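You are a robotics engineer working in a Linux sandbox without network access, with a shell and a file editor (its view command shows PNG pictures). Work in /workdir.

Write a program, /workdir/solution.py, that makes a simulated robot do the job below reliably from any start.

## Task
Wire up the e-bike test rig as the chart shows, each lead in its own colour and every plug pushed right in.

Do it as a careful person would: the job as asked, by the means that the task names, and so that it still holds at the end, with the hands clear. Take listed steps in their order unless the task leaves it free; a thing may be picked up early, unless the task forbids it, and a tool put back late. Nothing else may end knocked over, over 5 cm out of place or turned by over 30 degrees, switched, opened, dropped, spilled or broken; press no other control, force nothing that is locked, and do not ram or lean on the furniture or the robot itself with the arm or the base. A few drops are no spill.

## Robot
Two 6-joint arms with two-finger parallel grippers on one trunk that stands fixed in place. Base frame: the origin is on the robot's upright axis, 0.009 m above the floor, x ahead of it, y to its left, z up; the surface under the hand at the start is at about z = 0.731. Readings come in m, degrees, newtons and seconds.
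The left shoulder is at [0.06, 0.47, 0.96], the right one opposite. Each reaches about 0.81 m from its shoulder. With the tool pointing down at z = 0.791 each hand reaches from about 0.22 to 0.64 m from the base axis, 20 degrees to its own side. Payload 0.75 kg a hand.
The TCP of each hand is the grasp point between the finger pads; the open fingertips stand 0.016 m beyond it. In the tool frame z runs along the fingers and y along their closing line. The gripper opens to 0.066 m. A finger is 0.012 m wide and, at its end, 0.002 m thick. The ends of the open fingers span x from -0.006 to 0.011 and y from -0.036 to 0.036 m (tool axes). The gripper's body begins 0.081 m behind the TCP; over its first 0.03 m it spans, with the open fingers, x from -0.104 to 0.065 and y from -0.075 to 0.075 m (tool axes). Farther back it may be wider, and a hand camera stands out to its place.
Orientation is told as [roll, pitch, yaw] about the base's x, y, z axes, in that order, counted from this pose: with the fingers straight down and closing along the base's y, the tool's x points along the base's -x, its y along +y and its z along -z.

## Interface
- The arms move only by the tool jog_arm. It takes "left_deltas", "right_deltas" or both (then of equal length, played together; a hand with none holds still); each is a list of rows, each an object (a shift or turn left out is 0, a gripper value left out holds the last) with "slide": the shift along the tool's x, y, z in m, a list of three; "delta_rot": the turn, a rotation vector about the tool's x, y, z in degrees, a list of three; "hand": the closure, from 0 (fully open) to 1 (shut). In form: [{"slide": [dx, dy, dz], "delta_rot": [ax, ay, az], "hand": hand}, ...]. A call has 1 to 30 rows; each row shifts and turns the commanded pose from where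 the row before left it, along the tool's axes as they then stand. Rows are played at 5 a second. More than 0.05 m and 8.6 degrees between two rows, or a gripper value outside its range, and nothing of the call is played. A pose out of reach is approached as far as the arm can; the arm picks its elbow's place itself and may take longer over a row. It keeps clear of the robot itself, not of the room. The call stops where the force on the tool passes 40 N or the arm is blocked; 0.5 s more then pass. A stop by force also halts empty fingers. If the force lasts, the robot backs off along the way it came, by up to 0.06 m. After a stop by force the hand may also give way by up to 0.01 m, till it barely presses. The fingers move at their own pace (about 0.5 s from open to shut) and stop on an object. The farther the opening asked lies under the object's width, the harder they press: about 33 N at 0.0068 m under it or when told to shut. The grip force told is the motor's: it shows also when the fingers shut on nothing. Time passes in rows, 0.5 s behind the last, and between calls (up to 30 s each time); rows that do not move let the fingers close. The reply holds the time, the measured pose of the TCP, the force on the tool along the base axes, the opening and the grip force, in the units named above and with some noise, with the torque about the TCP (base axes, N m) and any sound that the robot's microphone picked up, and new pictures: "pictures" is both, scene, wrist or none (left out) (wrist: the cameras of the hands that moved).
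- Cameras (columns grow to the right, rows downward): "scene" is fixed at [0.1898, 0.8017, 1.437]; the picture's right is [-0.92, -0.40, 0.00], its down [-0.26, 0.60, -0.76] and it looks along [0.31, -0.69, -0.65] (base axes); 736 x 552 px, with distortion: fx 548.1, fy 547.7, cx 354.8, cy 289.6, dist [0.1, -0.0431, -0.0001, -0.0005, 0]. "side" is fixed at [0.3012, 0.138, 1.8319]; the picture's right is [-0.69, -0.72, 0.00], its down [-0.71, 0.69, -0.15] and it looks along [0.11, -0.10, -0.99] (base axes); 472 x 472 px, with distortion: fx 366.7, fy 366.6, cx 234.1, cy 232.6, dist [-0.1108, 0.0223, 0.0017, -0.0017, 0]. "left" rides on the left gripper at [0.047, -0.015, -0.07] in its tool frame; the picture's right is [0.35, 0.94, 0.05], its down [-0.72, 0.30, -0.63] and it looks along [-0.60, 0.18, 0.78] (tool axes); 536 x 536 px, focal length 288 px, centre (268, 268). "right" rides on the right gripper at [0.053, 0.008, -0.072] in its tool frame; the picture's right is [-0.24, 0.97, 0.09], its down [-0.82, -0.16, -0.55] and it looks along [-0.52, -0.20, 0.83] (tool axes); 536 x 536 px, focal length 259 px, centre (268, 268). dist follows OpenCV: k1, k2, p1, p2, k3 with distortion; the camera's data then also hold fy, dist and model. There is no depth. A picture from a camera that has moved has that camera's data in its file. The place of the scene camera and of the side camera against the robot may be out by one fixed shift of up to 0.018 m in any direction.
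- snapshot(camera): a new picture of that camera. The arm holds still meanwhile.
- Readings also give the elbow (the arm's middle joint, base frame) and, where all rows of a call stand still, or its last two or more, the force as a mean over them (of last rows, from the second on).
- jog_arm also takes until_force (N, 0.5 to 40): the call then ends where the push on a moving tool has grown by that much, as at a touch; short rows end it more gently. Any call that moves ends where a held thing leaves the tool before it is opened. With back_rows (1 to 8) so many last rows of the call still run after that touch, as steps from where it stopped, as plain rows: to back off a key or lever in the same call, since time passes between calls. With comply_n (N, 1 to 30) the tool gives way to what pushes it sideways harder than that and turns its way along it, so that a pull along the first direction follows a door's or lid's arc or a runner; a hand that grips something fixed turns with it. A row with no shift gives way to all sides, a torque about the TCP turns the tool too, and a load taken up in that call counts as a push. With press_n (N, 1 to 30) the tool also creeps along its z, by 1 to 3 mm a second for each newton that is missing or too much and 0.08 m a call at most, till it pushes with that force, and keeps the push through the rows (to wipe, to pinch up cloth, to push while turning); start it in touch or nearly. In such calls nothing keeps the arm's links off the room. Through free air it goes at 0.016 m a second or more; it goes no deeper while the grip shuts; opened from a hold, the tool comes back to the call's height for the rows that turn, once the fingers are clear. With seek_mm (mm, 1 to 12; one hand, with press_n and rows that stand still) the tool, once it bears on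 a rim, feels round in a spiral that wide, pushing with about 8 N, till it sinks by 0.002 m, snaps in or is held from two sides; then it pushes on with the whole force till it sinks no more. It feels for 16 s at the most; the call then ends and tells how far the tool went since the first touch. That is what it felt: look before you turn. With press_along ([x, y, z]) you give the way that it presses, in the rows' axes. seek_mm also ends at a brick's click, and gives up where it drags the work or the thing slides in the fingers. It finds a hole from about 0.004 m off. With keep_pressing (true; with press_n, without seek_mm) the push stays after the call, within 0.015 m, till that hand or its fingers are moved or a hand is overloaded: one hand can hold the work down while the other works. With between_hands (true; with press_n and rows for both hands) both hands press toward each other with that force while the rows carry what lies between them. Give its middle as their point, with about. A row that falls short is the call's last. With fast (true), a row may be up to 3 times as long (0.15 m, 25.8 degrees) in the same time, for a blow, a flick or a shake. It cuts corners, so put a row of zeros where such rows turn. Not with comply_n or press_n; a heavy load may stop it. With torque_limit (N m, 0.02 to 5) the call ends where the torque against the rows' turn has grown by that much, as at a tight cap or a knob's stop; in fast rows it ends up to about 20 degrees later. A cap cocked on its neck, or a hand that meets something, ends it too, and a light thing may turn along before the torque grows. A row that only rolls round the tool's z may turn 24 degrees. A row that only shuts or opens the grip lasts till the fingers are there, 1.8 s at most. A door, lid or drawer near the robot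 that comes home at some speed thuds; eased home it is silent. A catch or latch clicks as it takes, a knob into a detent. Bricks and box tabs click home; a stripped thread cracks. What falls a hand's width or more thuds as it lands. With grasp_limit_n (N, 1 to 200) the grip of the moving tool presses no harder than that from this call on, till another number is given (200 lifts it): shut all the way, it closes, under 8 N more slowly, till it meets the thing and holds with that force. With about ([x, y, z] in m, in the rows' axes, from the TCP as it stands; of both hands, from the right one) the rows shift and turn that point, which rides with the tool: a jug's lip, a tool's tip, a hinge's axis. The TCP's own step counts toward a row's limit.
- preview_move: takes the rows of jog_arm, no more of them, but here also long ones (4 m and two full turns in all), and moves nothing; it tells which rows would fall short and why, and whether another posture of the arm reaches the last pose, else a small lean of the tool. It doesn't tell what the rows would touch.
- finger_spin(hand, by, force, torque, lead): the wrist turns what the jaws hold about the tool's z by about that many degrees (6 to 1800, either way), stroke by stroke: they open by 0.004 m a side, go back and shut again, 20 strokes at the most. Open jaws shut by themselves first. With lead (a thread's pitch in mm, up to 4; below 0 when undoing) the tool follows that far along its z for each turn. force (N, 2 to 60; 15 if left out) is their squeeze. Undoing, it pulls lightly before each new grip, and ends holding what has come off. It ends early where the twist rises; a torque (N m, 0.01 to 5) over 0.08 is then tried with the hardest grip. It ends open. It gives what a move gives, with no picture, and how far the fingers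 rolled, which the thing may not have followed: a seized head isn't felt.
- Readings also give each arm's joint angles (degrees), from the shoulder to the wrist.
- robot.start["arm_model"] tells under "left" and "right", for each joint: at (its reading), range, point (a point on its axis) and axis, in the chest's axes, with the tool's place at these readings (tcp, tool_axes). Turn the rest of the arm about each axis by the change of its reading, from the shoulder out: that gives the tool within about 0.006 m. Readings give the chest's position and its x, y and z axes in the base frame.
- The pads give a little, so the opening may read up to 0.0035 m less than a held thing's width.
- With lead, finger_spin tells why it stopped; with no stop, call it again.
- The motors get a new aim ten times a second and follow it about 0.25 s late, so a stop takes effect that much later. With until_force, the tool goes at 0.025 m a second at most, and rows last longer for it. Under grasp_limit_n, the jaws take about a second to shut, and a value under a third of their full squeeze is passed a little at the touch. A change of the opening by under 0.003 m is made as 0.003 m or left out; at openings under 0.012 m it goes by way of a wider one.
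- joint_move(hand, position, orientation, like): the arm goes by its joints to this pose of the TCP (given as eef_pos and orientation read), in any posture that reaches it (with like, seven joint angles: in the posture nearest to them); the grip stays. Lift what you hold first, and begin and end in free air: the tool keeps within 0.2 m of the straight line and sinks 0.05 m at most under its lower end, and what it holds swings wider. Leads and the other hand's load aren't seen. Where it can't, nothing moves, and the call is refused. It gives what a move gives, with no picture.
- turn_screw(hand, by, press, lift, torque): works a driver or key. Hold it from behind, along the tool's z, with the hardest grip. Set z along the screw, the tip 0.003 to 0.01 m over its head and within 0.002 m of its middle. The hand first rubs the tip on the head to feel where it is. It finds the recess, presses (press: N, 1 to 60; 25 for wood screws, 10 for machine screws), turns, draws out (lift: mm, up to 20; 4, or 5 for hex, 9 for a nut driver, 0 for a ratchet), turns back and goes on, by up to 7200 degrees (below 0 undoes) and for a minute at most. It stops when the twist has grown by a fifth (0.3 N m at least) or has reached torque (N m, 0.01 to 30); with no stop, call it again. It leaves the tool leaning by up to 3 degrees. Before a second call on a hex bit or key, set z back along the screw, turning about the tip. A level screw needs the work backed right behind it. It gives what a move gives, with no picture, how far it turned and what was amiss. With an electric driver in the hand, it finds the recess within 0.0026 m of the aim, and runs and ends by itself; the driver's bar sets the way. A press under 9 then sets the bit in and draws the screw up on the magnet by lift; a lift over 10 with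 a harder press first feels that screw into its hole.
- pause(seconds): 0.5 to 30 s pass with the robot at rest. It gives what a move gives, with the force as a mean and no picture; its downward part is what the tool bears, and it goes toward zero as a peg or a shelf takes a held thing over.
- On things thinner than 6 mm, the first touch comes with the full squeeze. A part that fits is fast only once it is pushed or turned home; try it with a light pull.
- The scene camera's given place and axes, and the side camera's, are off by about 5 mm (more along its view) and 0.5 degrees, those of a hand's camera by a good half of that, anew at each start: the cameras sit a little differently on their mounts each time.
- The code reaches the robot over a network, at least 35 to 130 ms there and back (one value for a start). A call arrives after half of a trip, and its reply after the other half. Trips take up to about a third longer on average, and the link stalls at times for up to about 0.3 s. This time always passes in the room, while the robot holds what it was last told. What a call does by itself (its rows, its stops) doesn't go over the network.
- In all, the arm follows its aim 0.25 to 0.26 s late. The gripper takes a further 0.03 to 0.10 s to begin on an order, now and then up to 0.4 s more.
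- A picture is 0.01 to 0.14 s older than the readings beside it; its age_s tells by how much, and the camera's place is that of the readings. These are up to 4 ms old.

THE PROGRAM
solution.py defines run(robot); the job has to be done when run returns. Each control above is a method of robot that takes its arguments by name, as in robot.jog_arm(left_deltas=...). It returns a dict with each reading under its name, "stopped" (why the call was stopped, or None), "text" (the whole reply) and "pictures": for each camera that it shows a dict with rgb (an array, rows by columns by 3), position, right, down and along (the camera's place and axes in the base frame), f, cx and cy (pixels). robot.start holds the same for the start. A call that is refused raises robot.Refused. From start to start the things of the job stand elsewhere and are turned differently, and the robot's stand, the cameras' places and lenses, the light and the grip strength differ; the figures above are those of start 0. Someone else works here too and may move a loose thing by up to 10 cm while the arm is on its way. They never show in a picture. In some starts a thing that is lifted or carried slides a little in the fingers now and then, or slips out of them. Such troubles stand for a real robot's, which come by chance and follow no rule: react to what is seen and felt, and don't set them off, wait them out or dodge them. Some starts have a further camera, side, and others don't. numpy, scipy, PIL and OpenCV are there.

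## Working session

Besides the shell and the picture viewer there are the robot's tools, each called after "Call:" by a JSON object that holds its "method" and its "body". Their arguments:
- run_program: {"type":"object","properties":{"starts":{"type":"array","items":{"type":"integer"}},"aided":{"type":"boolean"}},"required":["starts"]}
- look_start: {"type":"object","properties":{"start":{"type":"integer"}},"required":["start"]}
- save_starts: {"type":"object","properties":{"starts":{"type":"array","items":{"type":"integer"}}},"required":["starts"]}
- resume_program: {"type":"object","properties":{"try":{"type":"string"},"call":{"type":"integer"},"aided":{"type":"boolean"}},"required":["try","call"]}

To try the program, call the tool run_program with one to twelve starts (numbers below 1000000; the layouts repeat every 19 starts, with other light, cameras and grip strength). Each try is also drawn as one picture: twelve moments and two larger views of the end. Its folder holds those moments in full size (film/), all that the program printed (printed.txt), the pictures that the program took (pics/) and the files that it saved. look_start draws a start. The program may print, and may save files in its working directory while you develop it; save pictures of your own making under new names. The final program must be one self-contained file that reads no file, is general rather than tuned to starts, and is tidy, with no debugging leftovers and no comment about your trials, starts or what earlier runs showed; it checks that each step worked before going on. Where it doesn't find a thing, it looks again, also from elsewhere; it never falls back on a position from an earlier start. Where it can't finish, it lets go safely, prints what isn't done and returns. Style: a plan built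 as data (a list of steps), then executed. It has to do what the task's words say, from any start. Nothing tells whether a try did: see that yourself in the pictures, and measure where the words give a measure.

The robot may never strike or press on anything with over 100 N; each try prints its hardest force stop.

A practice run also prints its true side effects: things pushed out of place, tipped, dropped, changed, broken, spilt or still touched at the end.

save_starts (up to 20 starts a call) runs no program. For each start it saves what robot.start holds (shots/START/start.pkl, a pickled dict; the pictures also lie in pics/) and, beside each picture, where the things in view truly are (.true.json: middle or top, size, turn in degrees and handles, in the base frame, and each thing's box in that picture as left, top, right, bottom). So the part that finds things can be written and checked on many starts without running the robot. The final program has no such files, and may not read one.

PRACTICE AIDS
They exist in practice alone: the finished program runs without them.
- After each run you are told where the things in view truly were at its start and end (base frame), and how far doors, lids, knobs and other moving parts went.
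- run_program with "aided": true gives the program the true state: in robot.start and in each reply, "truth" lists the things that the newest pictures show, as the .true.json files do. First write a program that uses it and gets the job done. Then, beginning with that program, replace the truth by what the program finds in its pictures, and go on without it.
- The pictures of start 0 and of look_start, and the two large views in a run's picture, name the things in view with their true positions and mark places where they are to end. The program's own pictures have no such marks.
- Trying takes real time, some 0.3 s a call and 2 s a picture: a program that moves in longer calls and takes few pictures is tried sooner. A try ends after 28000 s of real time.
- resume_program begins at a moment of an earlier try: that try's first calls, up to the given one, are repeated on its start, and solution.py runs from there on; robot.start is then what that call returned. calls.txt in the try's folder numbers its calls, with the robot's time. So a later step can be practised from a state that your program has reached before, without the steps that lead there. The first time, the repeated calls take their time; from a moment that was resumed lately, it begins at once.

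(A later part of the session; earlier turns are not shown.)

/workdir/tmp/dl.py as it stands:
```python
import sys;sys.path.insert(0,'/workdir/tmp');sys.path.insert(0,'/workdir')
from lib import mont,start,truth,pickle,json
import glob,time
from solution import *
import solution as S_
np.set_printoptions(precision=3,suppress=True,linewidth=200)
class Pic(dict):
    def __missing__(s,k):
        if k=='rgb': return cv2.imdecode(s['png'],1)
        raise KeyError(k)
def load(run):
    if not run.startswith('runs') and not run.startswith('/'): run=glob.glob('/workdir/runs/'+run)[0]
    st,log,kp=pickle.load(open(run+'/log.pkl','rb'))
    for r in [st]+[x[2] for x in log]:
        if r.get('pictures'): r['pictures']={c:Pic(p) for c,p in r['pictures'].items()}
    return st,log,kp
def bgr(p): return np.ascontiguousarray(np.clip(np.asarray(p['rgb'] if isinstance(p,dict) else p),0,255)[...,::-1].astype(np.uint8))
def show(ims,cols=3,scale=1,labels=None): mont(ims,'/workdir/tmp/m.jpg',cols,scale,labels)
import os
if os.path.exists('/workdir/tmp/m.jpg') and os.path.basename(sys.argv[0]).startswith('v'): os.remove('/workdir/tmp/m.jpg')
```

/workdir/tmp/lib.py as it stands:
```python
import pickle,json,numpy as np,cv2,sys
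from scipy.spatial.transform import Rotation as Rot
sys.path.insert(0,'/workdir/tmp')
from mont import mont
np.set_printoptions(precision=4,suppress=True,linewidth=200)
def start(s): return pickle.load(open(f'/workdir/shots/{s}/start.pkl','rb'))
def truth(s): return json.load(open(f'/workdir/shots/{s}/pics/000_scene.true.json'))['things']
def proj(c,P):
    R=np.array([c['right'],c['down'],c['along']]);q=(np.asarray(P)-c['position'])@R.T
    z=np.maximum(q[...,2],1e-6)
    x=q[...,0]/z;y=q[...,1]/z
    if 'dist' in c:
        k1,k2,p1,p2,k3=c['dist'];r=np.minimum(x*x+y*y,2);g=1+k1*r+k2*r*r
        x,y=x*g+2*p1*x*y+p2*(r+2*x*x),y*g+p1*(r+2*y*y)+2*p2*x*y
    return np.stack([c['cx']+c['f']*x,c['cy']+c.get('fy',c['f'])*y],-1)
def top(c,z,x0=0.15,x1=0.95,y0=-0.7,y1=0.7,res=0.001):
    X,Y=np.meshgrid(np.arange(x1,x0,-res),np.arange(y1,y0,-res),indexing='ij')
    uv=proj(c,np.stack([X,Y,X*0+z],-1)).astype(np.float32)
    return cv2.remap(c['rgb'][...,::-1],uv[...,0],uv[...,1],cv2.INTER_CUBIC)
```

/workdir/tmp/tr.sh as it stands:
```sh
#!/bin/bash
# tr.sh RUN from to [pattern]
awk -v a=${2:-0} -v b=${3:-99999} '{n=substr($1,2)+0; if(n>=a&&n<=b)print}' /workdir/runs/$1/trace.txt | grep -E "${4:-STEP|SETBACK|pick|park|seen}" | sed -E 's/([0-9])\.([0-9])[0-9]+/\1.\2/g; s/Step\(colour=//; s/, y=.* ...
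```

Call:
{"method": "run_program", "body": {"starts": [38,20,8,9]}}

```text
start 38: the program ran to its end; ended at 786 s after 573 calls; force stops 0; side effects: none; picture: runs/024_start38/film.png
truly, at the start (base frame, m): yellow lead middle [0.545, 0.291, 0.761]; yellow plug middle [0.55, 0.417, 0.751], turned -4.0 degrees; yellow plug middle [0.598, 0.398, 0.751], turned -26.0 degrees; red lead middle [0.49, 0.181, 0.75]; red plug middle [0.419, 0.075, 0.752], turned 156.0 degrees; red plug middle [0.464, 0.063, 0.752], turned 158.0 degrees; purple lead middle [0.531, 0.13, 0.75]; purple plug middle [0.499, 0.01, 0.752], turned 173.0 degrees; purple plug middle [0.548, 0.005, 0.752], turned -1.0 degrees; green lead middle [0.392, 0.614, 0.745]; green plug middle [0.432, 0.733, 0.751], turned -30.0 degrees; green plug middle [0.473, 0.709, 0.751], turned -30.0 degrees; orange lead middle [0.405, 0.398, 0.748]; orange plug middle [0.42, 0.522, 0.752], turned -18.0 degrees; orange plug middle [0.465, 0.507, 0.752], turned -14.0 degrees; blue lead middle [0.557, 0.637, 0.748]
truly, at the end (base frame, m): yellow lead middle [0.575, 0.483, 0.762]; yellow plug middle [0.669, 0.581, 0.779], turned -87.0 degrees; yellow plug middle [0.665, 0.496, 0.78], turned -95.0 degrees; red lead middle [0.591, 0.626, 0.764]; red plug middle [0.663, 0.457, 0.78], turned 67.0 degrees; red plug middle [0.677, 0.751, 0.779], turned -91.0 degrees; purple lead middle [0.57, 0.294, 0.764]; purple plug middle [0.648, 0.128, 0.779], turned 84.0 degrees; purple plug middle [0.661, 0.417, 0.779], turned 87.0 degrees; green lead middle [0.571, 0.526, 0.764]; green plug middle [0.673, 0.667, 0.78], turned -107.0 degrees; green plug middle [0.66, 0.377, 0.779], turned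 -95.0 degrees; orange lead middle [0.559, 0.192, 0.767]; orange plug middle [0.658, 0.337, 0.78], turned -105.0 degrees; orange plug middle [0.644, 0.042, 0.779], turned -93.0 degrees; blue lead middle [0.55, 0.304, 0.764]
12 of 12 plugs are right in.
real 1331 cpu 45 pics 120

start 20: the program ran to its end; ended at 1371 s after 929 calls; force stops 0; side effects: none; picture: runs/024_start20/film.png
truly, at the start (base frame, m): yellow lead middle [0.453, 0.178, 0.757]; yellow plug middle [0.461, 0.299, 0.755], turned -12.0 degrees; yellow plug middle [0.508, 0.288, 0.755], turned -12.0 degrees; red lead middle [0.485, 0.1, 0.753]; red plug middle [0.475, -0.015, 0.755], turned -161.0 degrees; red plug middle [0.526, -0.025, 0.755], turned -170.0 degrees; purple lead middle [0.51, -0.066, 0.755]; purple plug middle [0.518, -0.19, 0.755], turned 16.0 degrees; purple plug middle [0.565, -0.177, 0.755], turned 15.0 degrees; green lead middle [0.398, 0.478, 0.752]; green plug middle [0.325, 0.58, 0.755], turned 26.0 degrees; green plug middle [0.368, 0.6, 0.755], turned 25.0 degrees; orange lead middle [0.48, 0.097, 0.753]; orange plug middle [0.402, 0.198, 0.755], turned 25.0 degrees; orange plug middle [0.447, 0.214, 0.755], turned -155.0 degrees; blue lead middle [0.506, 0.463, 0.752]
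truly, at the end (base frame, m): yellow lead middle [0.48, 0.36, 0.764]; yellow plug middle [0.593, 0.416, 0.782], turned -80.0 degrees; yellow plug middle [0.603, 0.332, 0.782], turned -25.0 degrees; red lead middle [0.497, 0.428, 0.767]; red plug middle [0.608, 0.292, 0.783], turned 59.0 degrees; red plug middle [0.573, 0.584, 0.783], turned 103.0 degrees; purple lead middle [0.539, 0.109, 0.765]; purple plug middle [0.648, -0.036, 0.783], turned 126.0 degrees; purple plug middle [0.613, 0.252, 0.782], turned 135.0 degrees; green lead middle [0.505, 0.343, 0.772]; green plug middle [0.582, 0.5, 0.784], turned 124.0 degrees; green plug middle [0.618, 0.212, 0.783], turned -107.0 degrees; orange lead middle [0.566, 0.016, 0.778]; orange plug middle [0.623, 0.172, 0.783], turned -85.0 degrees; orange plug middle [0.658, -0.12, 0.783], turned -83.0 degrees; blue lead middle [0.552, 0.158, 0.766]
12 of 12 plugs are right in.
real 2107 cpu 84 pics 195

start 8: the program ran to its end; ended at 1747 s after 1082 calls; force stops 0; side effects: none; picture: runs/024_start8/film.png
truly, at the start (base frame, m): yellow lead middle [0.498, 0.081, 0.738]; yellow plug middle [0.442, 0.174, 0.74], turned -144.0 degrees; yellow plug middle [0.477, 0.207, 0.74], turned -138.0 degrees; red lead middle [0.302, -0.128, 0.736]; red plug middle [0.316, -0.252, 0.74], turned -163.0 degrees; red plug middle [0.362, -0.237, 0.74], turned -163.0 degrees; purple lead middle [0.502, -0.001, 0.736]; purple plug middle [0.496, -0.126, 0.74], turned 9.0 degrees; purple plug middle [0.543, -0.119, 0.74], turned -172.0 degrees; green lead middle [0.299, 0.284, 0.736]; green plug middle [0.278, 0.407, 0.74], turned 0.0 degrees; green plug middle [0.326, 0.406, 0.74], turned -1.0 degrees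; orange lead middle [0.382, -0.013, 0.736]; orange plug middle [0.292, 0.074, 0.74], turned 36.0 degrees; orange plug middle [0.331, 0.101, 0.74], turned -145.0 degrees; blue lead middle [0.483, 0.391, 0.736]
truly, at the end (base frame, m): yellow lead middle [0.403, 0.286, 0.747]; yellow plug middle [0.515, 0.324, 0.768], turned -155.0 degrees; yellow plug middle [0.523, 0.24, 0.767], turned 94.0 degrees; red lead middle [0.293, 0.452, 0.729]; red plug middle [0.184, 0.419, 0.582], turned -109.0 degrees; red plug middle [0.497, 0.494, 0.768], turned -80.0 degrees; purple lead middle [0.488, 0.015, 0.764]; purple plug middle [0.532, 0.16, 0.768], turned 96.0 degrees; purple plug middle [0.561, -0.127, 0.767], turned 91.0 degrees; green lead middle [0.426, 0.255, 0.753]; green plug middle [0.506, 0.409, 0.768], turned -102.0 degrees; green plug middle [0.536, 0.121, 0.768], turned 120.0 degrees; orange lead middle [0.463, -0.074, 0.751]; orange plug middle [0.54, 0.08, 0.768], turned -163.0 degrees; orange plug middle [0.57, -0.212, 0.768], turned -85.0 degrees; blue lead middle [0.441, -0.046, 0.75]
Not done: red lead to controller 2 (no hand can take the plug where it lies).
11 of 12 plugs are right in.
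real 2063 cpu 162 pics 356

start 9: the program ran to its end; ended at 964 s after 676 calls; force stops 1, the hardest at 41 N; side effects: none; picture: runs/024_start9/film.png
truly, at the start (base frame, m): yellow lead middle [0.441, -0.033, 0.734]; yellow plug middle [0.424, 0.09, 0.737], turned -3.0 degrees; yellow plug middle [0.472, 0.088, 0.737], turned -4.0 degrees; red lead middle [0.322, -0.147, 0.733]; red plug middle [0.26, -0.256, 0.737], turned -19.0 degrees; red plug middle [0.306, -0.271, 0.737], turned 160.0 degrees; purple lead middle [0.457, -0.123, 0.734]; purple plug middle [0.414, -0.24, 0.737], turned -11.0 degrees; purple plug middle [0.461, -0.248, 0.737], turned -9.0 degrees; green lead middle [0.385, 0.359, 0.733]; green plug middle [0.33, 0.472, 0.737], turned 17.0 degrees; green plug middle [0.377, 0.484, 0.737], turned 15.0 degrees; orange lead middle [0.319, 0.047, 0.733]; orange plug middle [0.289, 0.168, 0.737], turned 4.0 degrees; orange plug middle [0.337, 0.171, 0.737], turned -178.0 degrees; blue lead middle [0.476, 0.392, 0.733]
truly, at the end (base frame, m): yellow lead middle [0.459, 0.203, 0.752]; yellow plug middle [0.54, 0.208, 0.764], turned -29.0 degrees; yellow plug middle [0.548, 0.293, 0.764], turned -94.0 degrees; red lead middle [0.468, 0.322, 0.751]; red plug middle [0.562, 0.462, 0.765], turned 73.0 degrees; red plug middle [0.537, 0.168, 0.765], turned 35.0 degrees; purple lead middle [0.454, 0.019, 0.748]; purple plug middle [0.508, -0.16, 0.764], turned -98.0 degrees; purple plug middle [0.533, 0.129, 0.763], turned -121.0 degrees; green lead middle [0.451, 0.227, 0.749]; green plug middle [0.555, 0.377, 0.764], turned 100.0 degrees; green plug middle [0.53, 0.089, 0.764], turned -101.0 degrees; orange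 lead middle [0.421, -0.09, 0.749]; orange plug middle [0.527, 0.049, 0.765], turned -105.0 degrees; orange plug middle [0.501, -0.244, 0.764], turned -95.0 degrees; blue lead middle [0.446, 0.046, 0.754]
12 of 12 plugs are right in.
real 1437 cpu 69 pics 156
```

```bash
cd /workdir/tmp; ls ../runs/024_start8 | head; ./tr.sh 024_start8 0 2000 'STEP|SETBACK|pick|park|retilt|!!' 200 90
```

```text
calls.txt
film
film.png
log.pkl
pics
printed.txt
solution.py
trace.txt
#26 STEP 'purple', 'controller 3'
#27 pick 18.3 right [-30.2 -259.5 -30.2] -87.2 [12.0 20.0 -3.0] False [47.3 57.2 45.6 -25.1 68.3 -42.6]
#36 park 8.0 [-215.0 -210.0 -28.5] -130.5 [54.0 50.9 55.5 -2.5 83.4 -1.0]
#44 pick 7.8 right [-80.2 -249.2 -32.5] -73.8 [25.0 10.0 -3.0] False [53.4 58.1 45.1 -28.6 80.6 -51.4]
#52 park 1.8 [-155.0 -30.0 -28.5] 37.3 [64.3 47.7 64.4 -14.1 42.8 -151.9]
#67 pick 2.9 left [-164.9 -27.0 -28.3] 29.8 [25.0 0.0 -3.0] True [-63.7 40.4 79.4 29.2 66.9 66.2]
#73 SETBACK the fingers did not get the plug
#75 STEP 'purple', 'controller 3'
#83 pick 3.2 left [-165.0 -27.4 -27.6] 29.6 [12.0 0.0 2.0] True [-57.9 38.1 80.6 15.7 62.7 78.0]
#89 SETBACK the fingers did not get the plug
#91 STEP 'purple', 'controller 3'
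#99 pick 21.7 left [-164.9 -27.2 -27.5] 29.6 [25.0 0.0 -60.0] False [-67.2 54.4 52.2 22.1 89.1 47.8]
#107 park 0.6 [-110.0 -75.0 -28.5] 27.2 [-66.5 54.5 51.9 27.3 79.1 72.1]
#117 pick 0.2 left [-110.4 -91.1 -28.4] -13.9 [25.0 0.0 -3.0] True [-58.0 39.0 81.9 28.8 45.5 111.3]
#123 pick 0.1 left [-110.5 -91.0 -28.9] -13.4 [25.0 0.0 -3.0] True [-58.0 39.1 81.7 28.9 45.8 110.8]
#129 pick 0.1 left [-110.6 -91.0 -29.0] -13.6 [25.0 0.0 -3.0] True [-58.0 39.1 81.8 28.8 45.7 111.0]
#131 SETBACK the plug was not where it had been seen
#131 STEP 'purple', 'controller 3'
#135 pick 0.1 left [-110.5 -91.4 -28.4] -12.6 [25.0 0.0 -3.0] True [-58.2 39.4 81.1 29.0 46.4 110.0]
#141 pick 0.2 left [-110.6 -91.0 -28.4] -13.1 [25.0 0.0 -3.0] True [-58.1 39.2 81.5 28.9 46.1 110.4]
#147 pick 0.1 left [-110.6 -90.9 -28.8] -13.4 [25.0 0.0 -3.0] True [-58.0 39.2 81.7 28.9 45.9 110.7]
#149 SETBACK the plug was not where it had been seen
#149 STEP 'purple', 'controller 3'
#153 pick 0.1 left [-110.5 -90.8 -28.7] -13.2 [25.0 0.0 -3.0] True [-58.1 39.2 81.6 28.9 45.9 110.6]
#159 pick 0.1 left [-110.6 -91.0 -28.8] -13.5 [25.0 0.0 -3.0] True [-58.0 39.1 81.7 28.9 45.8 110.8]
#165 pick 0.2 left [-110.7 -91.4 -28.3] -13.4 [25.0 0.0 -3.0] True [-58.1 39.2 81.6 28.9 45.9 110.7]
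#167 SETBACK the plug was not where it had been seen
#167 STEP 'purple', 'TAIL LAMP'
#171 pick 6.5 right [-264.1 -159.8 -31.6] -146.8 [12.0 0.0 2.0] True [59.0 50.6 56.4 1.8 82.2 19.5]
#281 SETBACK the plug did not go into the socket
#285 park 1.9 [-110.0 -270.0 -28.5] -77.2 [46.6 47.8 61.2 -10.3 73.2 -59.4]
#292 STEP 'purple', 'TAIL LAMP'
#298 pick 0.3 right [-114.4 -271.8 -29.2] -57.1 [25.0 0.0 -3.0] True [54.0 46.6 67.0 -27.1 72.4 -66.1]
#336 STEP 'blue', 'HORN'
#338 pick 16.5 left [-50.1 382.2 -30.5] 116.1 [12.0 -9.0 2.0] True [-5.3 25.2 104.5 21.3 52.2 37.4]
#345 retilt 13.9 [-88.7 -180.0 -18.1] -28.6 29.0
#352 retilt 17.2 [-89.9 -134.8 -18.1] 0.0 29.0
#377 !! 598.3 stopped in row 2 (left hand): the arm was blocked; the commanded pose is now the measured one
#403 !! 624.5 stopped in row 3 (left hand): the arm was blocked; the commanded pose is now the measured one
#426 !! 647.6 stopped in row 3 (left hand): the arm was blocked; the commanded pose is now the measured one
#451 STEP 'blue', 'controller 6'
#452 pick 0.9 left [-130.5 145.5 -31.8] 84.2 [25.0 0.0 -3.0] True [-43.8 35.6 88.5 20.9 74.7 35.8]
#486 STEP 'yellow', 'controller 1'
#487 pick 2.7 left [-59.7 13.3 -30.1] 101.4 [12.0 -9.0 2.0] True [-44.5 57.9 42.7 15.8 86.1 23.2]
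#521 STEP 'yellow', 'HEADLAMP'
#522 pick 0.5 left [-101.9 45.0 -30.5] 89.7 [25.0 0.0 -3.0] True [-47.4 57.1 46.9 17.4 96.4 33.7]
#556 STEP 'green', 'controller 4'
#557 pick 0.6 left [-193.3 285.9 -31.3] 83.2 [25.0 0.0 -3.0] True [-36.1 15.1 125.7 26.8 57.0 35.8]
#593 STEP 'green', 'DISPLAY'
#594 pick 0.9 left [-233.5 259.7 -30.9] 98.5 [19.0 0.0 -3.0] True [-38.0 13.3 126.4 16.3 56.7 25.9]
#626 STEP 'orange', 'THROTTLE'
#627 pick 1.8 right [-154.3 -59.9 -27.8] 94.7 [25.0 0.0 -3.0] True [50.1 50.1 60.3 21.3 53.6 118.8]
#665 STEP 'orange', 'controller 5'
#667 pick 1.9 left [-243.3 -73.2 -26.9] 99.3 [12.0 0.0 2.0] True [-62.0 53.8 50.5 5.1 87.7 10.0]
#694 !! 976.4 stopped in row 1 (left hand): the arm was blocked; the commanded pose is now the measured one
#722 SETBACK the plug is not right in
#722 STEP 'orange', 'controller 5'
#723 STEP 'red', 'BRAKE'
#725 pick 8.9 right [-240.2 -358.0 -30.2] -57.7 [12.0 0.0 -3.0] False [52.5 19.4 113.8 -17.1 48.6 -65.5]
#733 park 2.0 [-155.0 -75.0 -28.5] 23.8 [61.8 50.0 57.5 -9.0 60.4 -145.1]
#743 pick 0.7 left [-153.6 -78.6 -28.8] 31.4 [19.0 0.0 -3.0] True [-62.4 50.2 58.7 21.7 75.3 72.3]
#780 STEP 'red', 'controller 2'
#793 pick 2.8 left [-266.2 -196.1 -28.5] -75.5 [31.0 -9.0 -3.0] True [-62.3 35.5 91.2 154.5 -26.3 24.6]
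#811 SETBACK no hand can take the plug where it lies
#811 STEP 'red', 'controller 2'
#825 SETBACK no hand can take the plug where it lies
#825 STEP 'red', 'controller 2'
#839 SETBACK no hand can take the plug where it lies
#839 STEP 'red', 'controller 2'
#853 SETBACK no hand can take the plug where it lies
#853 STEP 'red', 'controller 2'
#867 SETBACK no hand can take the plug where it lies
#874 STEP 'purple', 'controller 3'
#876 pick 7.2 right [-108.8 -148.3 -27.2] 90.0 [25.0 0.0 -3.0] False [40.3 44.2 71.8 24.0 50.5 110.8]
#884 park 1.9 [-155.0 -30.0 -28.5] 77.2 [55.3 49.4 61.7 13.6 45.7 144.1]
#893 pick 0.7 left [-147.7 -77.1 -30.0] 48.0 [19.0 0.0 -3.0] True [-60.9 58.6 42.4 19.6 87.4 60.8]
#927 STEP 'red', 'controller 2'
#941 SETBACK no hand can take the plug where it lies
#941 STEP 'red', 'controller 2'
#955 SETBACK no hand can take the plug where it lies
#955 STEP 'red', 'controller 2'
#969 SETBACK no hand can take the plug where it lies
#969 STEP 'red', 'controller 2'
#983 SETBACK no hand can take the plug where it lies
#983 STEP 'red', 'controller 2'
#997 SETBACK no hand can take the plug where it lies
#1004 STEP 'red', 'controller 2'
#1018 SETBACK no hand can take the plug where it lies
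#1018 STEP 'red', 'controller 2'
#1032 SETBACK no hand can take the plug where it lies
```

```bash
cd /workdir/tmp; ./tr.sh 024_start8 60 132 'loose|grasp|lower|SETBACK' 250 50; ./tr.sh 024_start8 60 132 'cal' 100 30
```

```text
#61 loose orange(-261,-41,-30.8,119,-0,100%) orange(-220,-18,-30.1,120,-0,100%) yellow(-68,77,-30.9,88,-0,88%) green(-193,289,-31.1,83,-0,88%) blue(-93,364,-29.9,113,-0,85%) blue(-49,386,-30.0,113,-0,83%)
#62 loose yellow(-90,64,-27.6,81,0,100%) yellow(-70,76,-28.8,88,0,100%) orange(-220,-19,-29.7,119,-0,99%) blue(-94,363,-30.7,115,-0,85%) green(-194,288,-32.1,83,-0,83%) green(-241,294,-31.8,83,-0,81%) purple(-165,-31,-30.3,37,-0,62%)
#64 loose red(-271,-369,-30.5,-78,0,100%) red(-224,-359,-30.5,-78,0,100%)
#66 loose green(-241,292,-31.0,83,-0,100%) green(-193,286,-30.9,83,0,100%) blue(-50,383,-32.0,116,0,100%) blue(-94,362,-32.3,115,0,97%)
#67 loose purple(-248,-175,-31.7,-105,-0,97%) purple(-165,-27,-28.3,30,0,97%) yellow(-91,66,-29.7,81,-0,90%) yellow(-70,78,-30.4,88,-0,90%) orange(-263,-40,-30.7,120,-0,88%)
#68 loose purple(-171,-30,0.5,35,19,75%)
#70 lower [1.4 1.9 4.1 0.2 -0.0 0.2] [-0.8 0.1 0.3]
#71 lower [1.6 0.8 1.2 -0.1 -0.1 0.0] [-2.4 2.3 1.4]
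#72 lower [0.6 1.0 -2.3 -0.2 0.2 0.1] [-1.7 2.9 1.6]
#73 grasp -3.0 20.0 0.0
#73 SETBACK the fingers did not get the plug
#77 loose orange(-220,-18,-29.5,119,0,100%) orange(-262,-41,-30.3,119,0,97%) yellow(-69,77,-31.4,88,-0,89%) purple(-247,-174,-30.0,-106,-0,89%) yellow(-90,65,-30.2,81,-0,88%) purple(-166,-27,-27.9,33,-0,57%)
#78 loose orange(-261,-42,-29.4,119,0,100%) orange(-219,-19,-29.4,119,0,100%) yellow(-90,64,-26.9,81,0,100%) yellow(-70,76,-28.4,88,0,100%) green(-193,287,-30.7,83,-0,92%) red(-270,-365,-28.0,-78,0,90%)
#80 loose red(-271,-368,-30.5,-78,0,100%) red(-224,-359,-30.4,-78,0,100%)
#82 loose green(-241,292,-31.2,83,-0,100%) green(-193,286,-30.8,83,0,100%) blue(-94,362,-31.5,115,0,100%) blue(-50,383,-31.0,116,0,100%)
#83 loose purple(-248,-175,-31.9,-105,-0,99%) yellow(-91,66,-30.1,81,-0,90%) yellow(-70,78,-31.0,88,-0,90%) purple(-165,-27,-27.6,30,-0,90%) orange(-263,-40,-31.3,119,-0,89%)
#84 loose purple(-168,-28,0.6,34,10,76%)
#86 lower [0.6 2.9 3.0 0.2 0.3 0.4] [-2.3 3.3 2.2]
#87 lower [0.4 3.2 -2.0 0.3 0.3 0.4] [-3.2 3.7 1.5]
#88 lower [0.5 3.1 -5.3 0.3 0.3 0.5] [-2.2 4.7 1.6]
#89 grasp -0.5 20.0 0.0
#89 SETBACK the fingers did not get the plug
#93 loose orange(-262,-41,-30.2,119,0,100%) orange(-220,-18,-30.7,120,0,100%) yellow(-90,65,-30.3,81,-0,90%) yellow(-69,77,-31.5,88,-0,89%) purple(-248,-175,-30.4,-105,-0,86%) purple(-166,-27,-27.3,36,-0,65%)
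#94 loose orange(-261,-42,-29.7,120,-0,100%) orange(-219,-19,-29.3,119,-0,100%) yellow(-90,64,-27.6,82,0,100%) yellow(-70,76,-28.3,88,0,99%) green(-193,287,-30.4,83,-0,93%) red(-270,-368,-29.3,-79,-0,89%) purple(-167,-29,-29.3,49,0,51%)
#96 loose red(-271,-368,-30.4,-78,0,100%) red(-224,-359,-30.8,-78,0,100%)
#98 loose green(-241,292,-30.9,83,0,100%) green(-193,286,-31.0,83,-0,100%) blue(-94,362,-31.9,116,0,100%) blue(-50,383,-31.1,116,0,100%)
#99 loose purple(-249,-175,-32.6,-105,-0,100%) purple(-165,-27,-27.6,30,-0,94%) orange(-262,-40,-30.6,120,-0,92%) yellow(-91,66,-30.1,81,-0,90%) yellow(-69,78,-31.1,88,-0,90%)
#100 loose orange(-263,-42,-30.2,119,0,92%) purple(-248,-176,-30.0,-105,0,89%) orange(-221,-19,-29.2,119,0,82%)
#102 lower [-0.7 2.8 2.0 0.6 0.0 0.3] [-2.8 6.3 2.5]
#103 lower [-0.1 1.9 -0.8 0.3 0.0 0.0] [-2.3 4.8 1.9]
#104 lower [-0.1 1.8 -0.8 0.3 -0.0 -0.0] [-2.2 6.7 6.3]
#105 grasp -65.0 20.0 2.7
#109 lower [0.5 0.4 3.8 -0.0 -0.0 -0.0] [-1.7 3.7 1.3]
#110 lower [0.7 -0.0 0.9 -0.1 -0.1 -0.0] [-1.7 3.8 0.8]
#111 lower [1.2 -0.4 -0.3 -0.2 -0.1 0.1] [-3.8 8.7 6.2]
#115 loose orange(-262,-41,-30.6,120,-0,93%) purple(-263,-160,-31.6,-146,-0,92%) orange(-220,-18,-31.0,120,-0,89%) red(-270,-368,-28.7,-78,-0,88%) red(-224,-360,-29.4,-77,-0,88%) yellow(-61,16,-33.2,100,-0,86%) yellow(-88,46,-32.5,104,-0,83%) purple(
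#117 loose red(-271,-368,-30.7,-78,0,100%) red(-224,-359,-30.2,-77,0,100%) purple(-110,-91,-28.4,-14,-0,81%)
#119 loose orange(-263,-41,-30.1,119,-0,92%)
#120 loose orange(-263,-41,-30.5,119,-0,92%) purple(-264,-159,-31.3,-147,-0,92%) red(-225,-359,-29.4,-77,-0,90%) orange(-221,-18,-30.9,120,-0,90%) red(-271,-368,-29.1,-78,-0,86%) yellow(-88,46,-32.6,104,-0,86%) yellow(-61,16,-33.2,100,-0,86%) purple(
#121 loose orange(-261,-42,-30.0,119,-0,100%) orange(-219,-19,-29.2,120,-0,100%) yellow(-87,43,-30.2,104,-0,100%) yellow(-61,13,-29.7,101,0,93%) green(-193,287,-30.8,83,-0,92%) red(-270,-366,-28.8,-78,0,90%) green(-241,293,-31.4,83,-0,86%)
#123 loose red(-271,-369,-31.0,-78,0,100%) red(-224,-359,-30.4,-77,0,100%) purple(-111,-91,-28.9,-13,-0,76%)
#125 loose orange(-267,-40,-34.0,119,-0,86%)
#126 loose orange(-220,-17,-31.6,120,-0,92%) orange(-262,-41,-30.8,119,-0,90%) yellow(-61,16,-33.1,100,-0,90%) red(-270,-368,-28.8,-78,-0,89%) red(-224,-359,-30.0,-77,-0,89%) purple(-264,-160,-32.0,-146,-0,89%) yellow(-87,46,-32.3,104,-0,88%) purple(
#127 loose orange(-261,-42,-30.2,120,-0,100%) orange(-219,-19,-29.4,119,-0,100%) yellow(-87,43,-29.9,104,-0,99%) yellow(-61,13,-30.3,101,0,93%) green(-193,287,-31.3,83,-0,92%) red(-270,-366,-28.8,-78,-0,90%)
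#129 loose red(-271,-369,-30.7,-78,0,100%) red(-224,-359,-29.8,-77,0,100%) purple(-111,-91,-29.0,-14,-0,76%)
#131 loose orange(-264,-41,-30.6,119,-0,88%)
#131 SETBACK the plug was not where it had been seen
#132 loose red(-224,-360,-29.9,-77,-0,92%) orange(-262,-41,-30.9,119,-0,92%) purple(-263,-160,-31.7,-147,-0,92%) orange(-220,-18,-30.7,119,-0,90%) yellow(-61,16,-33.0,101,-0,90%) yellow(-87,47,-32.8,104,-0,88%) red(-270,-368,-29.2,-78,-0,86%) purple(
#61 cal left 28 [0.1 0.1 -0.2 0.0 -0.0 -0.0] 0.1
#62 cal left 20 [0.1 -0.0 0.1 0.0 -0.0 0.0] 0.0
#64 cal right 13 [-0.1 0.0 0.1 0.0 -0.0 0.0] 0.0
#66 cal left 16 [0.2 -0.1 -0.0 -0.0 -0.0 0.0] 0.1
#67 cal left 26 [-0.4 0.0 -0.0 0.0 -0.1 -0.0] 0.4
#68 cal left 0 [0.0 0.0 0.0 0.0 0.0 0.0] 0.0
#77 cal left 27 [-0.1 -0.2 -0.4 -0.0 -0.0 -0.1] 0.4
#78 cal left 27 [0.3 -0.1 -0.3 -0.0 -0.0 -0.0] 0.3
#80 cal right 8 [0.0 -0.0 0.0 -0.0 -0.0 0.0] 0.0
#82 cal left 16 [0.1 -0.0 0.0 -0.0 -0.0 0.0] 0.0
#83 cal left 26 [-0.4 -0.1 -0.1 0.0 -0.0 -0.0] 0.2
#84 cal left 0 [0.0 0.0 0.0 0.0 0.0 0.0] 0.0
#93 cal left 27 [-0.2 -0.0 -0.3 -0.0 -0.0 -0.0] 0.2
#94 cal left 28 [0.3 -0.1 -0.4 -0.0 0.0 -0.0] 0.3
#96 cal right 8 [0.0 -0.0 0.1 -0.0 -0.0 0.0] 0.0
#98 cal left 17 [-0.1 -0.1 0.0 -0.1 -0.0 -0.0] 0.1
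#99 cal left 26 [-0.4 0.2 0.1 0.0 -0.1 -0.0] 0.3
#100 cal left 0 [0.0 0.0 0.0 0.0 0.0 0.0] 0.0
#106 cal left 0 [0.0 0.0 0.0 0.0 0.0 0.0] 0.0
#115 cal left 0 [0.0 0.0 0.0 0.0 0.0 0.0] 0.0
#117 cal right 7 [0.0 -0.0 -0.0 -0.0 -0.0 0.0] 0.0
#119 cal left 0 [0.0 0.0 0.0 0.0 0.0 0.0] 0.0
#120 cal left 0 [0.0 0.0 0.0 0.0 0.0 0.0] 0.0
#121 cal left 28 [0.3 0.0 -0.2 -0.0 -0.0 -0.0] 0.2
#123 cal right 8 [-0.0 0.0 0.1 0.0 -0.0 -0.0] 0.0
#125 cal left 0 [0.0 0.0 0.0 0.0 0.0 0.0] 0.0
#126 cal left 0 [0.0 0.0 0.0 0.0 0.0 0.0] 0.0
#127 cal left 29 [0.1 0.0 -0.3 -0.0 0.0 -0.0] 0.1
#129 cal right 8 [-0.0 0.0 0.0 0.0 -0.0 0.0] 0.0
#131 cal left 0 [0.0 0.0 0.0 0.0 0.0 0.0] 0.0
```

```bash
cd /workdir/tmp; cat v.py; python3 v.py 024_start8 3 0.9 61l 67l 68l 115l 117r 119l; cat ../src/40_plugs.py
```

```text
from dl import *
st,log,kp=load(sys.argv[1]);ims=[];lab=[]
for a in sys.argv[4:]:
    i=int(a[:-1]);h={'l':'left','r':'right','s':'scene'}[a[-1]]
    im=bgr(log[i-1][2]['pictures'][h]);ims.append(im);lab.append(a)
show(ims,int(sys.argv[2]),float(sys.argv[3]),lab)


# --------------------------------------------------------------------- plugs

COLOURS = ("red", "orange", "yellow", "green", "blue", "purple")
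HUES = np.array([2, 25, 49, 126, 223, 284])  # degrees
HUE_DRIFT = np.array([1, 0.6, 0.35, 0, 0, 0])  # cameras differ most in their reds
BODY_LENGTH, BODY_RADIUS, BODY_CHAMFER = 0.0281, 0.0065, 0.001
PIN_LENGTH, BOOT_LENGTH = 0.010, 0.010
LYING_Z = TABLE_Z + BODY_RADIUS
GRID_STEP = 0.001
GRID = (-0.34, -0.5, LYING_Z) + GRID_STEP * np.dstack([*np.mgrid[:340, :1000], np.zeros((340, 1000))])
OPEN_TABLE = (np.abs(GRID[..., 0] + 0.155) < 0.135) & (np.abs(GRID[..., 1]) < 0.41)


class Plug(namedtuple("Plug", "colour middle axis share", defaults=[0.0])):
    """A plug: the middle of its coloured body, the direction of its pin, and how much of its edge was seen."""

    @property
    def heading(self):
        return np.arctan2(self.axis[1], self.axis[0])

    @property
    def shoulder(self):
        return self.middle + self.axis * BODY_LENGTH / 2

    @property
    def tip(self):
        return self.shoulder + self.axis * PIN_LENGTH

    def moved(self, pose):
        return self._replace(middle=pose(self.middle), axis=pose.R @ self.axis)

    def shifted(self, shift):
        return self._replace(middle=self.middle + shift)


def direction(heading):
    return np.stack([np.cos(heading), np.sin(heading), 0 * heading], axis=-1)


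def apart(a, b):
    """The distance between points as seen from above."""
    return np.linalg.norm((a - b)[..., :2], axis=-1)


def clearest(plugs):
    return max(plugs, key=lambda plug: plug.share)


def distinct(plugs):
    """The clearest sighting of each plug, the best first."""
    kept = []
    for plug in sorted(plugs, key=lambda plug: -plug.share):
        if all(apart(plug.middle, other.middle) > 0.011 for other in kept):
            kept.append(plug)
    return kept


def on_grid(image, points):
    """The values of a top view at a two-dimensional array of points."""
    return sample(np.float32(image), (points - GRID[0, 0])[..., 1::-1] / GRID_STEP)


def plugged(colour, y, depth=PIN_LENGTH):
    """A plug whose pin is this deep in the socket at y."""
    return Plug(colour, np.array([depth - PIN_LENGTH - BODY_LENGTH / 2, y, 0]), X)


def hues_of(rgb, least_saturation=0.42):
    """The pixels' hues; not a number where they are too dull for a lead."""
    hue, saturation, value = cv2.split(cv2.cvtColor(np.float32(rgb), cv2.COLOR_RGB2HSV))
    return np.where((saturation > least_saturation) & (saturation * value > 24), hue, np.nan)


def hue_gaps(hues, others):
    return np.abs((np.subtract.outer(hues, others) + 180) % 360 - 180)


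class Palette:
    """Learns how a camera shows the grey table and the plugs on it."""

    def __init__(self):
        self.greys, self.counts = [], np.full(360, 0.01)
        self.white, self.hues = np.ones(3, np.float32), HUES

    def learn(self, view):
        pixels = view.project(GRID)
        top, shown = sample(view.rgb, pixels) + 1, OPEN_TABLE & view.inside(pixels) & past_fingers(view, GRID)
        if shown.mean() < 0.02:
            return
        self.greys.append(np.median(top[shown] / top[shown].mean(axis=1, keepdims=True), axis=0))
        self.white = np.median(self.greys, axis=0)
        hues = hues_of(top / self.white, 0.55)
        bodies = cv2.erode(np.uint8(shown & np.isfinite(hues)), disc(9)) > 0
        self.counts += np.histogram(hues[bodies], 360, (0, 360))[0] / max(bodies.sum() / 300, 1)
        drifts = np.arange(-13, 14)
        options = HUES + np.outer(drifts, HUE_DRIFT)
        support = np.exp(-(hue_gaps(options, np.arange(360) + 0.5) / 7) ** 2) @ self.counts
        self.hues = options[np.argmax(np.sqrt(support[:, HUE_DRIFT > 0]).sum(axis=1) * (1 - (drifts / 30) ** 2))]

    def names(self, rgb):
        """For each pixel the index of the lead colour that it has, or -1."""
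        gaps = hue_gaps(hues_of(rgb), self.hues)
        return np.where(gaps.min(-1) < 36, gaps.argmin(-1), -1)


def chroma_of(view, plug):
    """How strongly each pixel has the plug's own colour, and not that of another lead."""
    index = COLOURS.index(plug.colour)
    body = view.colours(plug.middle + np.outer(np.linspace(-0.012, 0.012, 15), plug.axis))
    body = body[view.palette.names(body) == index]
    if not len(body):
        return np.zeros_like(view.grey)
    own = unit(np.median(body - body.mean(axis=1, keepdims=True), axis=0))
    leeway = np.tan(np.sort(hue_gaps(HUES[index], HUES))[1] * DEG / 2)
    strength, stray = view.rgb @ own, np.abs(view.rgb @ np.cross(own, unit(np.ones(3))))
    return np.float32(strength - np.clip(4 * (stray - leeway * strength - 3), 0, np.maximum(strength, 0)))


def outline(view, plug):
    """Points round the body's outline in this view, and the outline's normals in the picture."""
    side = unit(np.cross(plug.axis, plug.middle - view.pose.p))
    angles = np.linspace(0, 2 * np.pi, 40, endpoint=False)[:, None]
    ring = np.cos(angles) * side + np.sin(angles) * np.cross(plug.axis, side)
    points = np.vstack([plug.middle + plug.axis * end * (BODY_LENGTH / 2 - cut)
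                        + ring * (BODY_RADIUS - BODY_CHAMFER + cut)
                        for end in (-1, 1) for cut in (0, BODY_CHAMFER)])
    hull = cv2.convexHull(np.float32(view.project(points)), returnPoints=False).ravel()
    points = points[np.r_[hull, hull[0]]]
    edges = np.diff(view.project(points), axis=0)
    along = np.r_[0, np.cumsum(np.linalg.norm(edges, axis=1))]
    places = np.interp((np.arange(72) + 0.5) / 72 * along[-1], along, np.arange(len(along)))
    i, part = places.astype(int), places[:, None] % 1
    return points[i] * (1 - part) + points[i + 1] * part, unit(edges[i, ::-1] * (1, -1))


def upper_edges(view, plug):
    """Like outline, but along the near rims of the body's ends, whose curves tell its pitch."""
    side = unit(np.cross(plug.axis, plug.middle - view.pose.p))
    angles = np.linspace(-1.05, 1.05, 20)[:, None]
    rim = (np.sin(angles) * side + np.cos(angles) * np.cross(plug.axis, side)) * (BODY_RADIUS - 0.0004)
    flank = np.linspace(1, -1, 20)[:, None] * plug.axis * (BODY_LENGTH / 2 - BODY_CHAMFER)
    end, flanks = plug.axis * BODY_LENGTH / 2, side * BODY_RADIUS
    lines = plug.middle + np.array([end + rim, flanks + flank, rim[::-1] - end, -flanks - flank])
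    normals = unit(np.gradient(view.project(lines), axis=1)[..., ::-1] * (-1, 1))
    return lines.reshape(-1, 3), normals.reshape(-1, 2)


def find_edges(chroma, pixels, normals, reach):
    """How far along each normal the colour ends, and whether it ends clearly there."""
    steps = np.arange(-2 * reach - 5, 2 * reach + 6) / 2
    profile = sample(chroma, pixels[:, None] + steps[:, None] * normals[:, None])
    inner, outer = np.maximum(profile[:, :-6], 0), np.maximum(profile[:, 6:], 0)
    contrast = (inner - outer) / (inner + outer + 8)
    slope = profile[:, 2:-4] - profile[:, 4:-2]
    each = np.arange(len(pixels))
    best = (slope * np.maximum(contrast, 0) ** 2)[:, 2:-2].argmax(axis=1) + 2
    best += np.array([slope[each, best + k] for k in (-1, 0, 1)]).argmax(axis=0) - 1
    place = steps[best + 3] + vertex(*(slope[each, best + k] for k in (-1, 0, 1))) / 2
    return place, contrast[each, best] > 0.3


def fit_plug(view, plug, spread, reach, edges=outline):
    """Fit the body's outline, starting at most reach metres off.

    The spread tells how far the plug may differ from the given one: along its axis, sideways,
    upward, in heading and in pitch.
    """
    chroma = chroma_of(view, plug)
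    side = unit(np.cross(Z, plug.axis))
    axes = np.array([plug.axis, side, np.cross(plug.axis, side)])
    stiffness = np.diag(np.array(spread) ** -2.0)
    state, fitted = np.zeros(5), plug
    first = max(reach * view.f / view.local(plug.middle)[2], 2)
    for pixel_reach in np.ceil(np.geomspace(min(first, 40), 2, 5)).astype(int):
        points, normals = edges(view, fitted)
        pixels = view.project(points)
        miss, clear = find_edges(chroma, pixels, normals, pixel_reach)
        clear &= view.inside(pixels)
        by_shift = -np.einsum("ni,nij->nj", normals, pixel_jacobian(view, points)[:, :, :3]) @ axes.T
        levers = (points - fitted.middle) @ axes.T
        J = np.c_[by_shift, by_shift[:, 1:] * levers[:, :1] - by_shift[:, :1] * levers[:, 1:]]
        wanted, weight = miss + J @ state, clear * 1.0
        for tolerance in np.geomspace(pixel_reach, max(0.15 * pixel_reach, 0.6), 6):
            state = np.linalg.solve(J.T * weight @ J + 0.5 ** 2 * stiffness, J.T * weight @ wanted)
            miss = wanted - J @ state
            weight = clear / (1 + (miss / tolerance) ** 2) ** 2
        fitted = Plug(plug.colour, plug.middle + state[:3] @ axes, unit(plug.axis + state[3:] @ axes[1:]))
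    return fitted._replace(share=np.mean(clear & (np.abs(miss) < 1)))


def top_view(view):
    """The table as seen from above: its colours, and where the view shows it."""
    pixels = view.project(GRID)
    top = cv2.GaussianBlur(sample(view.rgb, pixels), (0, 0), 0.7)
    return top, view.inside(pixels) & (unit(GRID - view.pose.p)[..., 2] < -0.5)


def disc(width):
    return cv2.getStructuringElement(cv2.MORPH_ELLIPSE, (width, width))


def lying_plugs(view, names, light):
    """The plugs that lie on the table, given the lead colours and the brightness of its top view."""
    found = []
    for index, colour in enumerate(COLOURS):
        own = cv2.morphologyEx(np.uint8(names == index), cv2.MORPH_CLOSE, disc(3))
        covered = cv2.morphologyEx(own, cv2.MORPH_CLOSE, disc(11)) & cv2.dilate((names >= 0) & ~own, disc(3))
        count, blobs = cv2.connectedComponents(cv2.morphologyEx(own | covered, cv2.MORPH_OPEN, disc(9)))
        for blob in (blobs == number for number in range(1, count)):
            if 70 < own[blob].sum() < 1300:
                found += [fit_lying(view, rough)
                          for rough in rough_plugs(colour, GRID[blob], np.maximum(own, 0.8 * covered), light)]
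    return distinct(plug for plug in found
                    if plug.share > 0.5 and -0.016 < plug.middle[2] - LYING_Z < 0.03
                    and (plug.share > 0.85 and abs(plug.axis[2]) < 0.05 or plausible(view, plug)))


def past_fingers(view, points):
    """Which points the view shows beyond the fingertips, where the fingers cannot hide them."""
    edge = view.tool((0.0105, 0, FINGERTIP)) - view.pose.p
    return (points - view.pose.p) @ np.cross(view.tool.R[:, 1], edge) > 0


def plausible(view, plug):
    """Whether the fitted plug has a solid body and a boot, and is not cut off by a finger or the picture's edge."""
    def colours(points):
        rgb = view.colours(plug.middle + points)
        return view.palette.names(rgb), rgb.max(axis=2)

    own, half = COLOURS.index(plug.colour), BODY_LENGTH / 2
    axes = np.array([plug.axis, unit(np.cross(plug.axis, plug.middle - view.pose.p))])
    ring = np.clip(0.022 * direction(np.arange(24) * 15 * DEG)[:, :2], (-0.02, -0.012), (0.02, 0.012)) @ axes
    body, _ = colours(np.array(list(product(np.linspace(-0.8, 0.8, 7) * half, np.linspace(-0.004, 0.004, 5)))) @ axes)
    boot, boot_light = colours(np.outer(half + np.linspace(0.3, 0.9, 4) * BOOT_LENGTH, -plug.axis))
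    around, light = colours(ring)
    dark = (around < 0) & (light < 0.42 * np.percentile(view.rgb.max(axis=2), 75))
    return (np.mean(body == own) > 0.5 and np.mean(body >= 0) > 0.8
            and np.any((boot != own) & ((boot_light < 0.7 * np.median(light)) | (boot >= 0)))
            and np.mean(dark & ~past_fingers(view, plug.middle + ring)) < 0.2
            and view.inside(view.project(plug.middle + ring)).all())


def rough_plugs(colour, points, mask, light):
    """The best placing, if any fits, of a coloured body with a dark boot and a cord over a patch of colour."""
    half = BODY_LENGTH / 2
    body = list(product(np.linspace(0.002 - half, half - 0.002, 7), (-0.0045, 0, 0.0045)))
    beside = (list(product(np.linspace(-half, half, 5), (-0.0095, 0.0095)))
              + list(product((-half - 0.004, half + 0.004), (-0.005, 0, 0.005))))
    boot = np.array(list(product((-0.001, 0.001), repeat=2))) - (half + BOOT_LENGTH / 2, 0)
    cord = np.array(list(product((-0.003, -0.006), (-0.002, 0, 0.002)))) - (half + BOOT_LENGTH, 0)
    middles, axes = points[::3], direction(np.arange(0, 360, 7.5) * DEG)

    def mean_over(image, pattern):
        places = middles[:, None] + (np.array(pattern) @ np.stack([axes, np.cross(Z, axes)], axis=1)).reshape(-1, 3)
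        return on_grid(image, places).reshape(len(middles), len(axes), -1).mean(axis=-1)

    shape = mean_over(mask, body) - mean_over(mask, beside)
    rear, front = mean_over(light, boot), mean_over(light, -boot)
    booted = (front - rear) / (front + rear + 1) + mean_over(mask, cord) - mean_over(mask, -cord)
    i, j = np.unravel_index((shape + 0.3 * booted).argmax(), shape.shape)
    return [Plug(colour, middles[i], axes[j])] if shape[i, j] > 0.5 and booted[i, j] > 0.2 else []


def fit_lying(view, rough):
    """Fit a plug that lies flat, unless it is clearly tipped by its cord."""
    flat = fit_plug(view, rough, (0.01, 0.01, 0.002, 0.3, 0.003), 0.003)
    if flat.share > 0.75:
        return flat
    middle = view.on_level(view.project(rough.middle), LYING_Z + 0.008)
    tipped = clearest(fit_plug(view, Plug(rough.colour, middle, unit(rough.axis + slope * Z)),
                               (0.01, 0.01, 0.003, 0.3, 0.1), 0.003) for slope in (-0.5, 0.35))
    return tipped if tipped.share > max(flat.share + 0.15, 0.65) else flat
```

View /workdir/tmp/m.jpg

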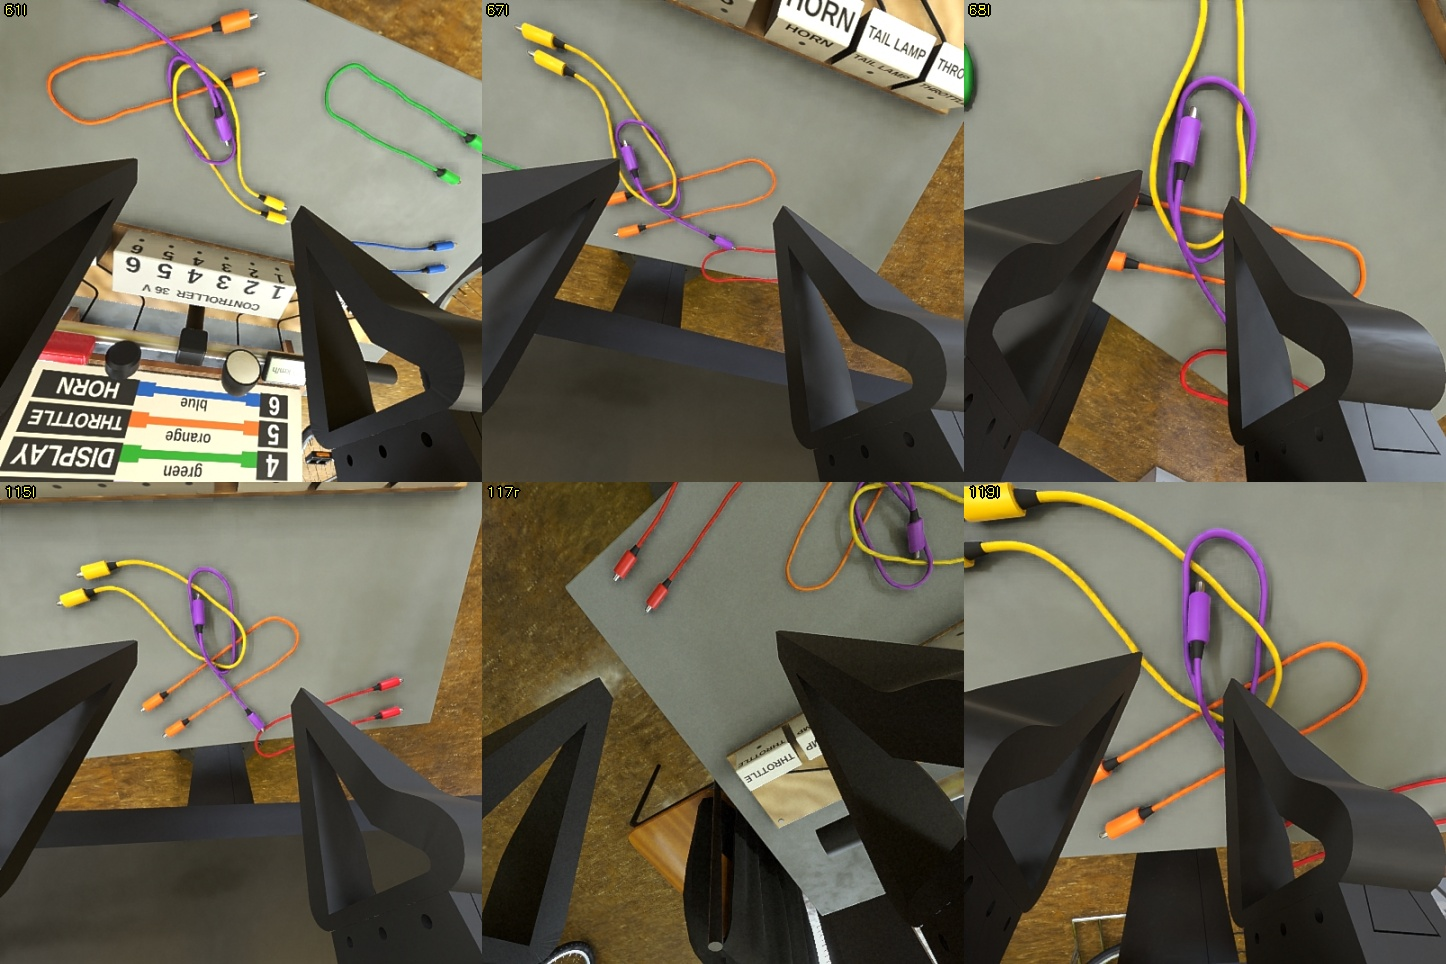

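```bash
cd /workdir/tmp; cat dl.py | head -50; cat vh.py | head -40
```

```text
import sys;sys.path.insert(0,'/workdir/tmp');sys.path.insert(0,'/workdir')
from lib import mont,start,truth,pickle,json
import glob,time
from solution import *
import solution as S_
np.set_printoptions(precision=3,suppress=True,linewidth=200)
class Pic(dict):
    def __missing__(s,k):
        if k=='rgb': return cv2.imdecode(s['png'],1)
        raise KeyError(k)
def load(run):
    if not run.startswith('runs') and not run.startswith('/'): run=glob.glob('/workdir/runs/'+run)[0]
    st,log,kp=pickle.load(open(run+'/log.pkl','rb'))
    for r in [st]+[x[2] for x in log]:
        if r.get('pictures'): r['pictures']={c:Pic(p) for c,p in r['pictures'].items()}
    return st,log,kp
def bgr(p): return np.ascontiguousarray(np.clip(np.asarray(p['rgb'] if isinstance(p,dict) else p),0,255)[...,::-1].astype(np.uint8))
def show(ims,cols=3,scale=1,labels=None): mont(ims,'/workdir/tmp/m.jpg',cols,scale,labels)
import os
if os.path.exists('/workdir/tmp/m.jpg') and os.path.basename(sys.argv[0]).startswith('v'): os.remove('/workdir/tmp/m.jpg')
from dl import *
def draw(v,plug,size=480,half=.03,c=None):
    c=v.project(plug.middle+plug.axis*.006) if c is None else c;k=size/2/(half*v.f/v.local(plug.middle)[2])
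    A=np.array([[k,0,size/2-k*c[0]],[0,k,size/2-k*c[1]]]);im=cv2.warpAffine(bgr(v.rgb),A,(size,size),flags=cv2.INTER_CUBIC)
    P,n=outline(v,plug)
    for u in v.project(np.r_[P,[plug.tip]]): cv2.circle(im,tuple(np.round((A@np.r_[u,1])*16).astype(int).tolist()),14,(255,255,0),-1,cv2.LINE_AA,4)
    return im
def getview(log,kp,i):
    h=[h for h in('left','right') if (h,i) in kp][0]
    if ('looks',i) in kp:
        p,R,w,hu=kp['looks',i];seat=Pose(p,R);pal=Palette();pal.white,pal.hues=w,hu
    else:
        ks=[k[1] for k in kp if k[0]=='state']
        if ks: seat=Pose(*pickle.loads(kp['state',max([k for k in ks if k<=i] or [min(ks)])])[0][h]['seat'])
        else:
            r=log[i-1][2];seat=Pose(r[h+'_eef_pos'],Rotation.from_euler('xyz',r[h+'_orientation'],degrees=True).as_matrix()@FINGERS_DOWN).inv()@camera_pose(r['pictures'][h])
        if ('pal'+h,0) not in kp:
            pal=Palette()
            for j in [k[1] for k in kp if k[0]==h and k[1]>2][:25]: pal.learn(View(log[j-1][2]['pictures'][h],Pose(*kp[h,j]),seat,pal))
            kp['pal'+h,0]=pal
        pal=kp['pal'+h,0]
    v=View(log[i-1][2]['pictures'][h],Pose(*kp[h,i]),seat,pal);v.rgb/=pal.white;return v
if __name__=='__main__':
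    st,log,kp=load(sys.argv[1]);ids=[int(a) for a in sys.argv[4:]]
    show([draw(getview(log,kp,i),Plug(*kp['plug',i]),int(sys.argv[3])) for i in ids],int(sys.argv[2]),1,ids)
```

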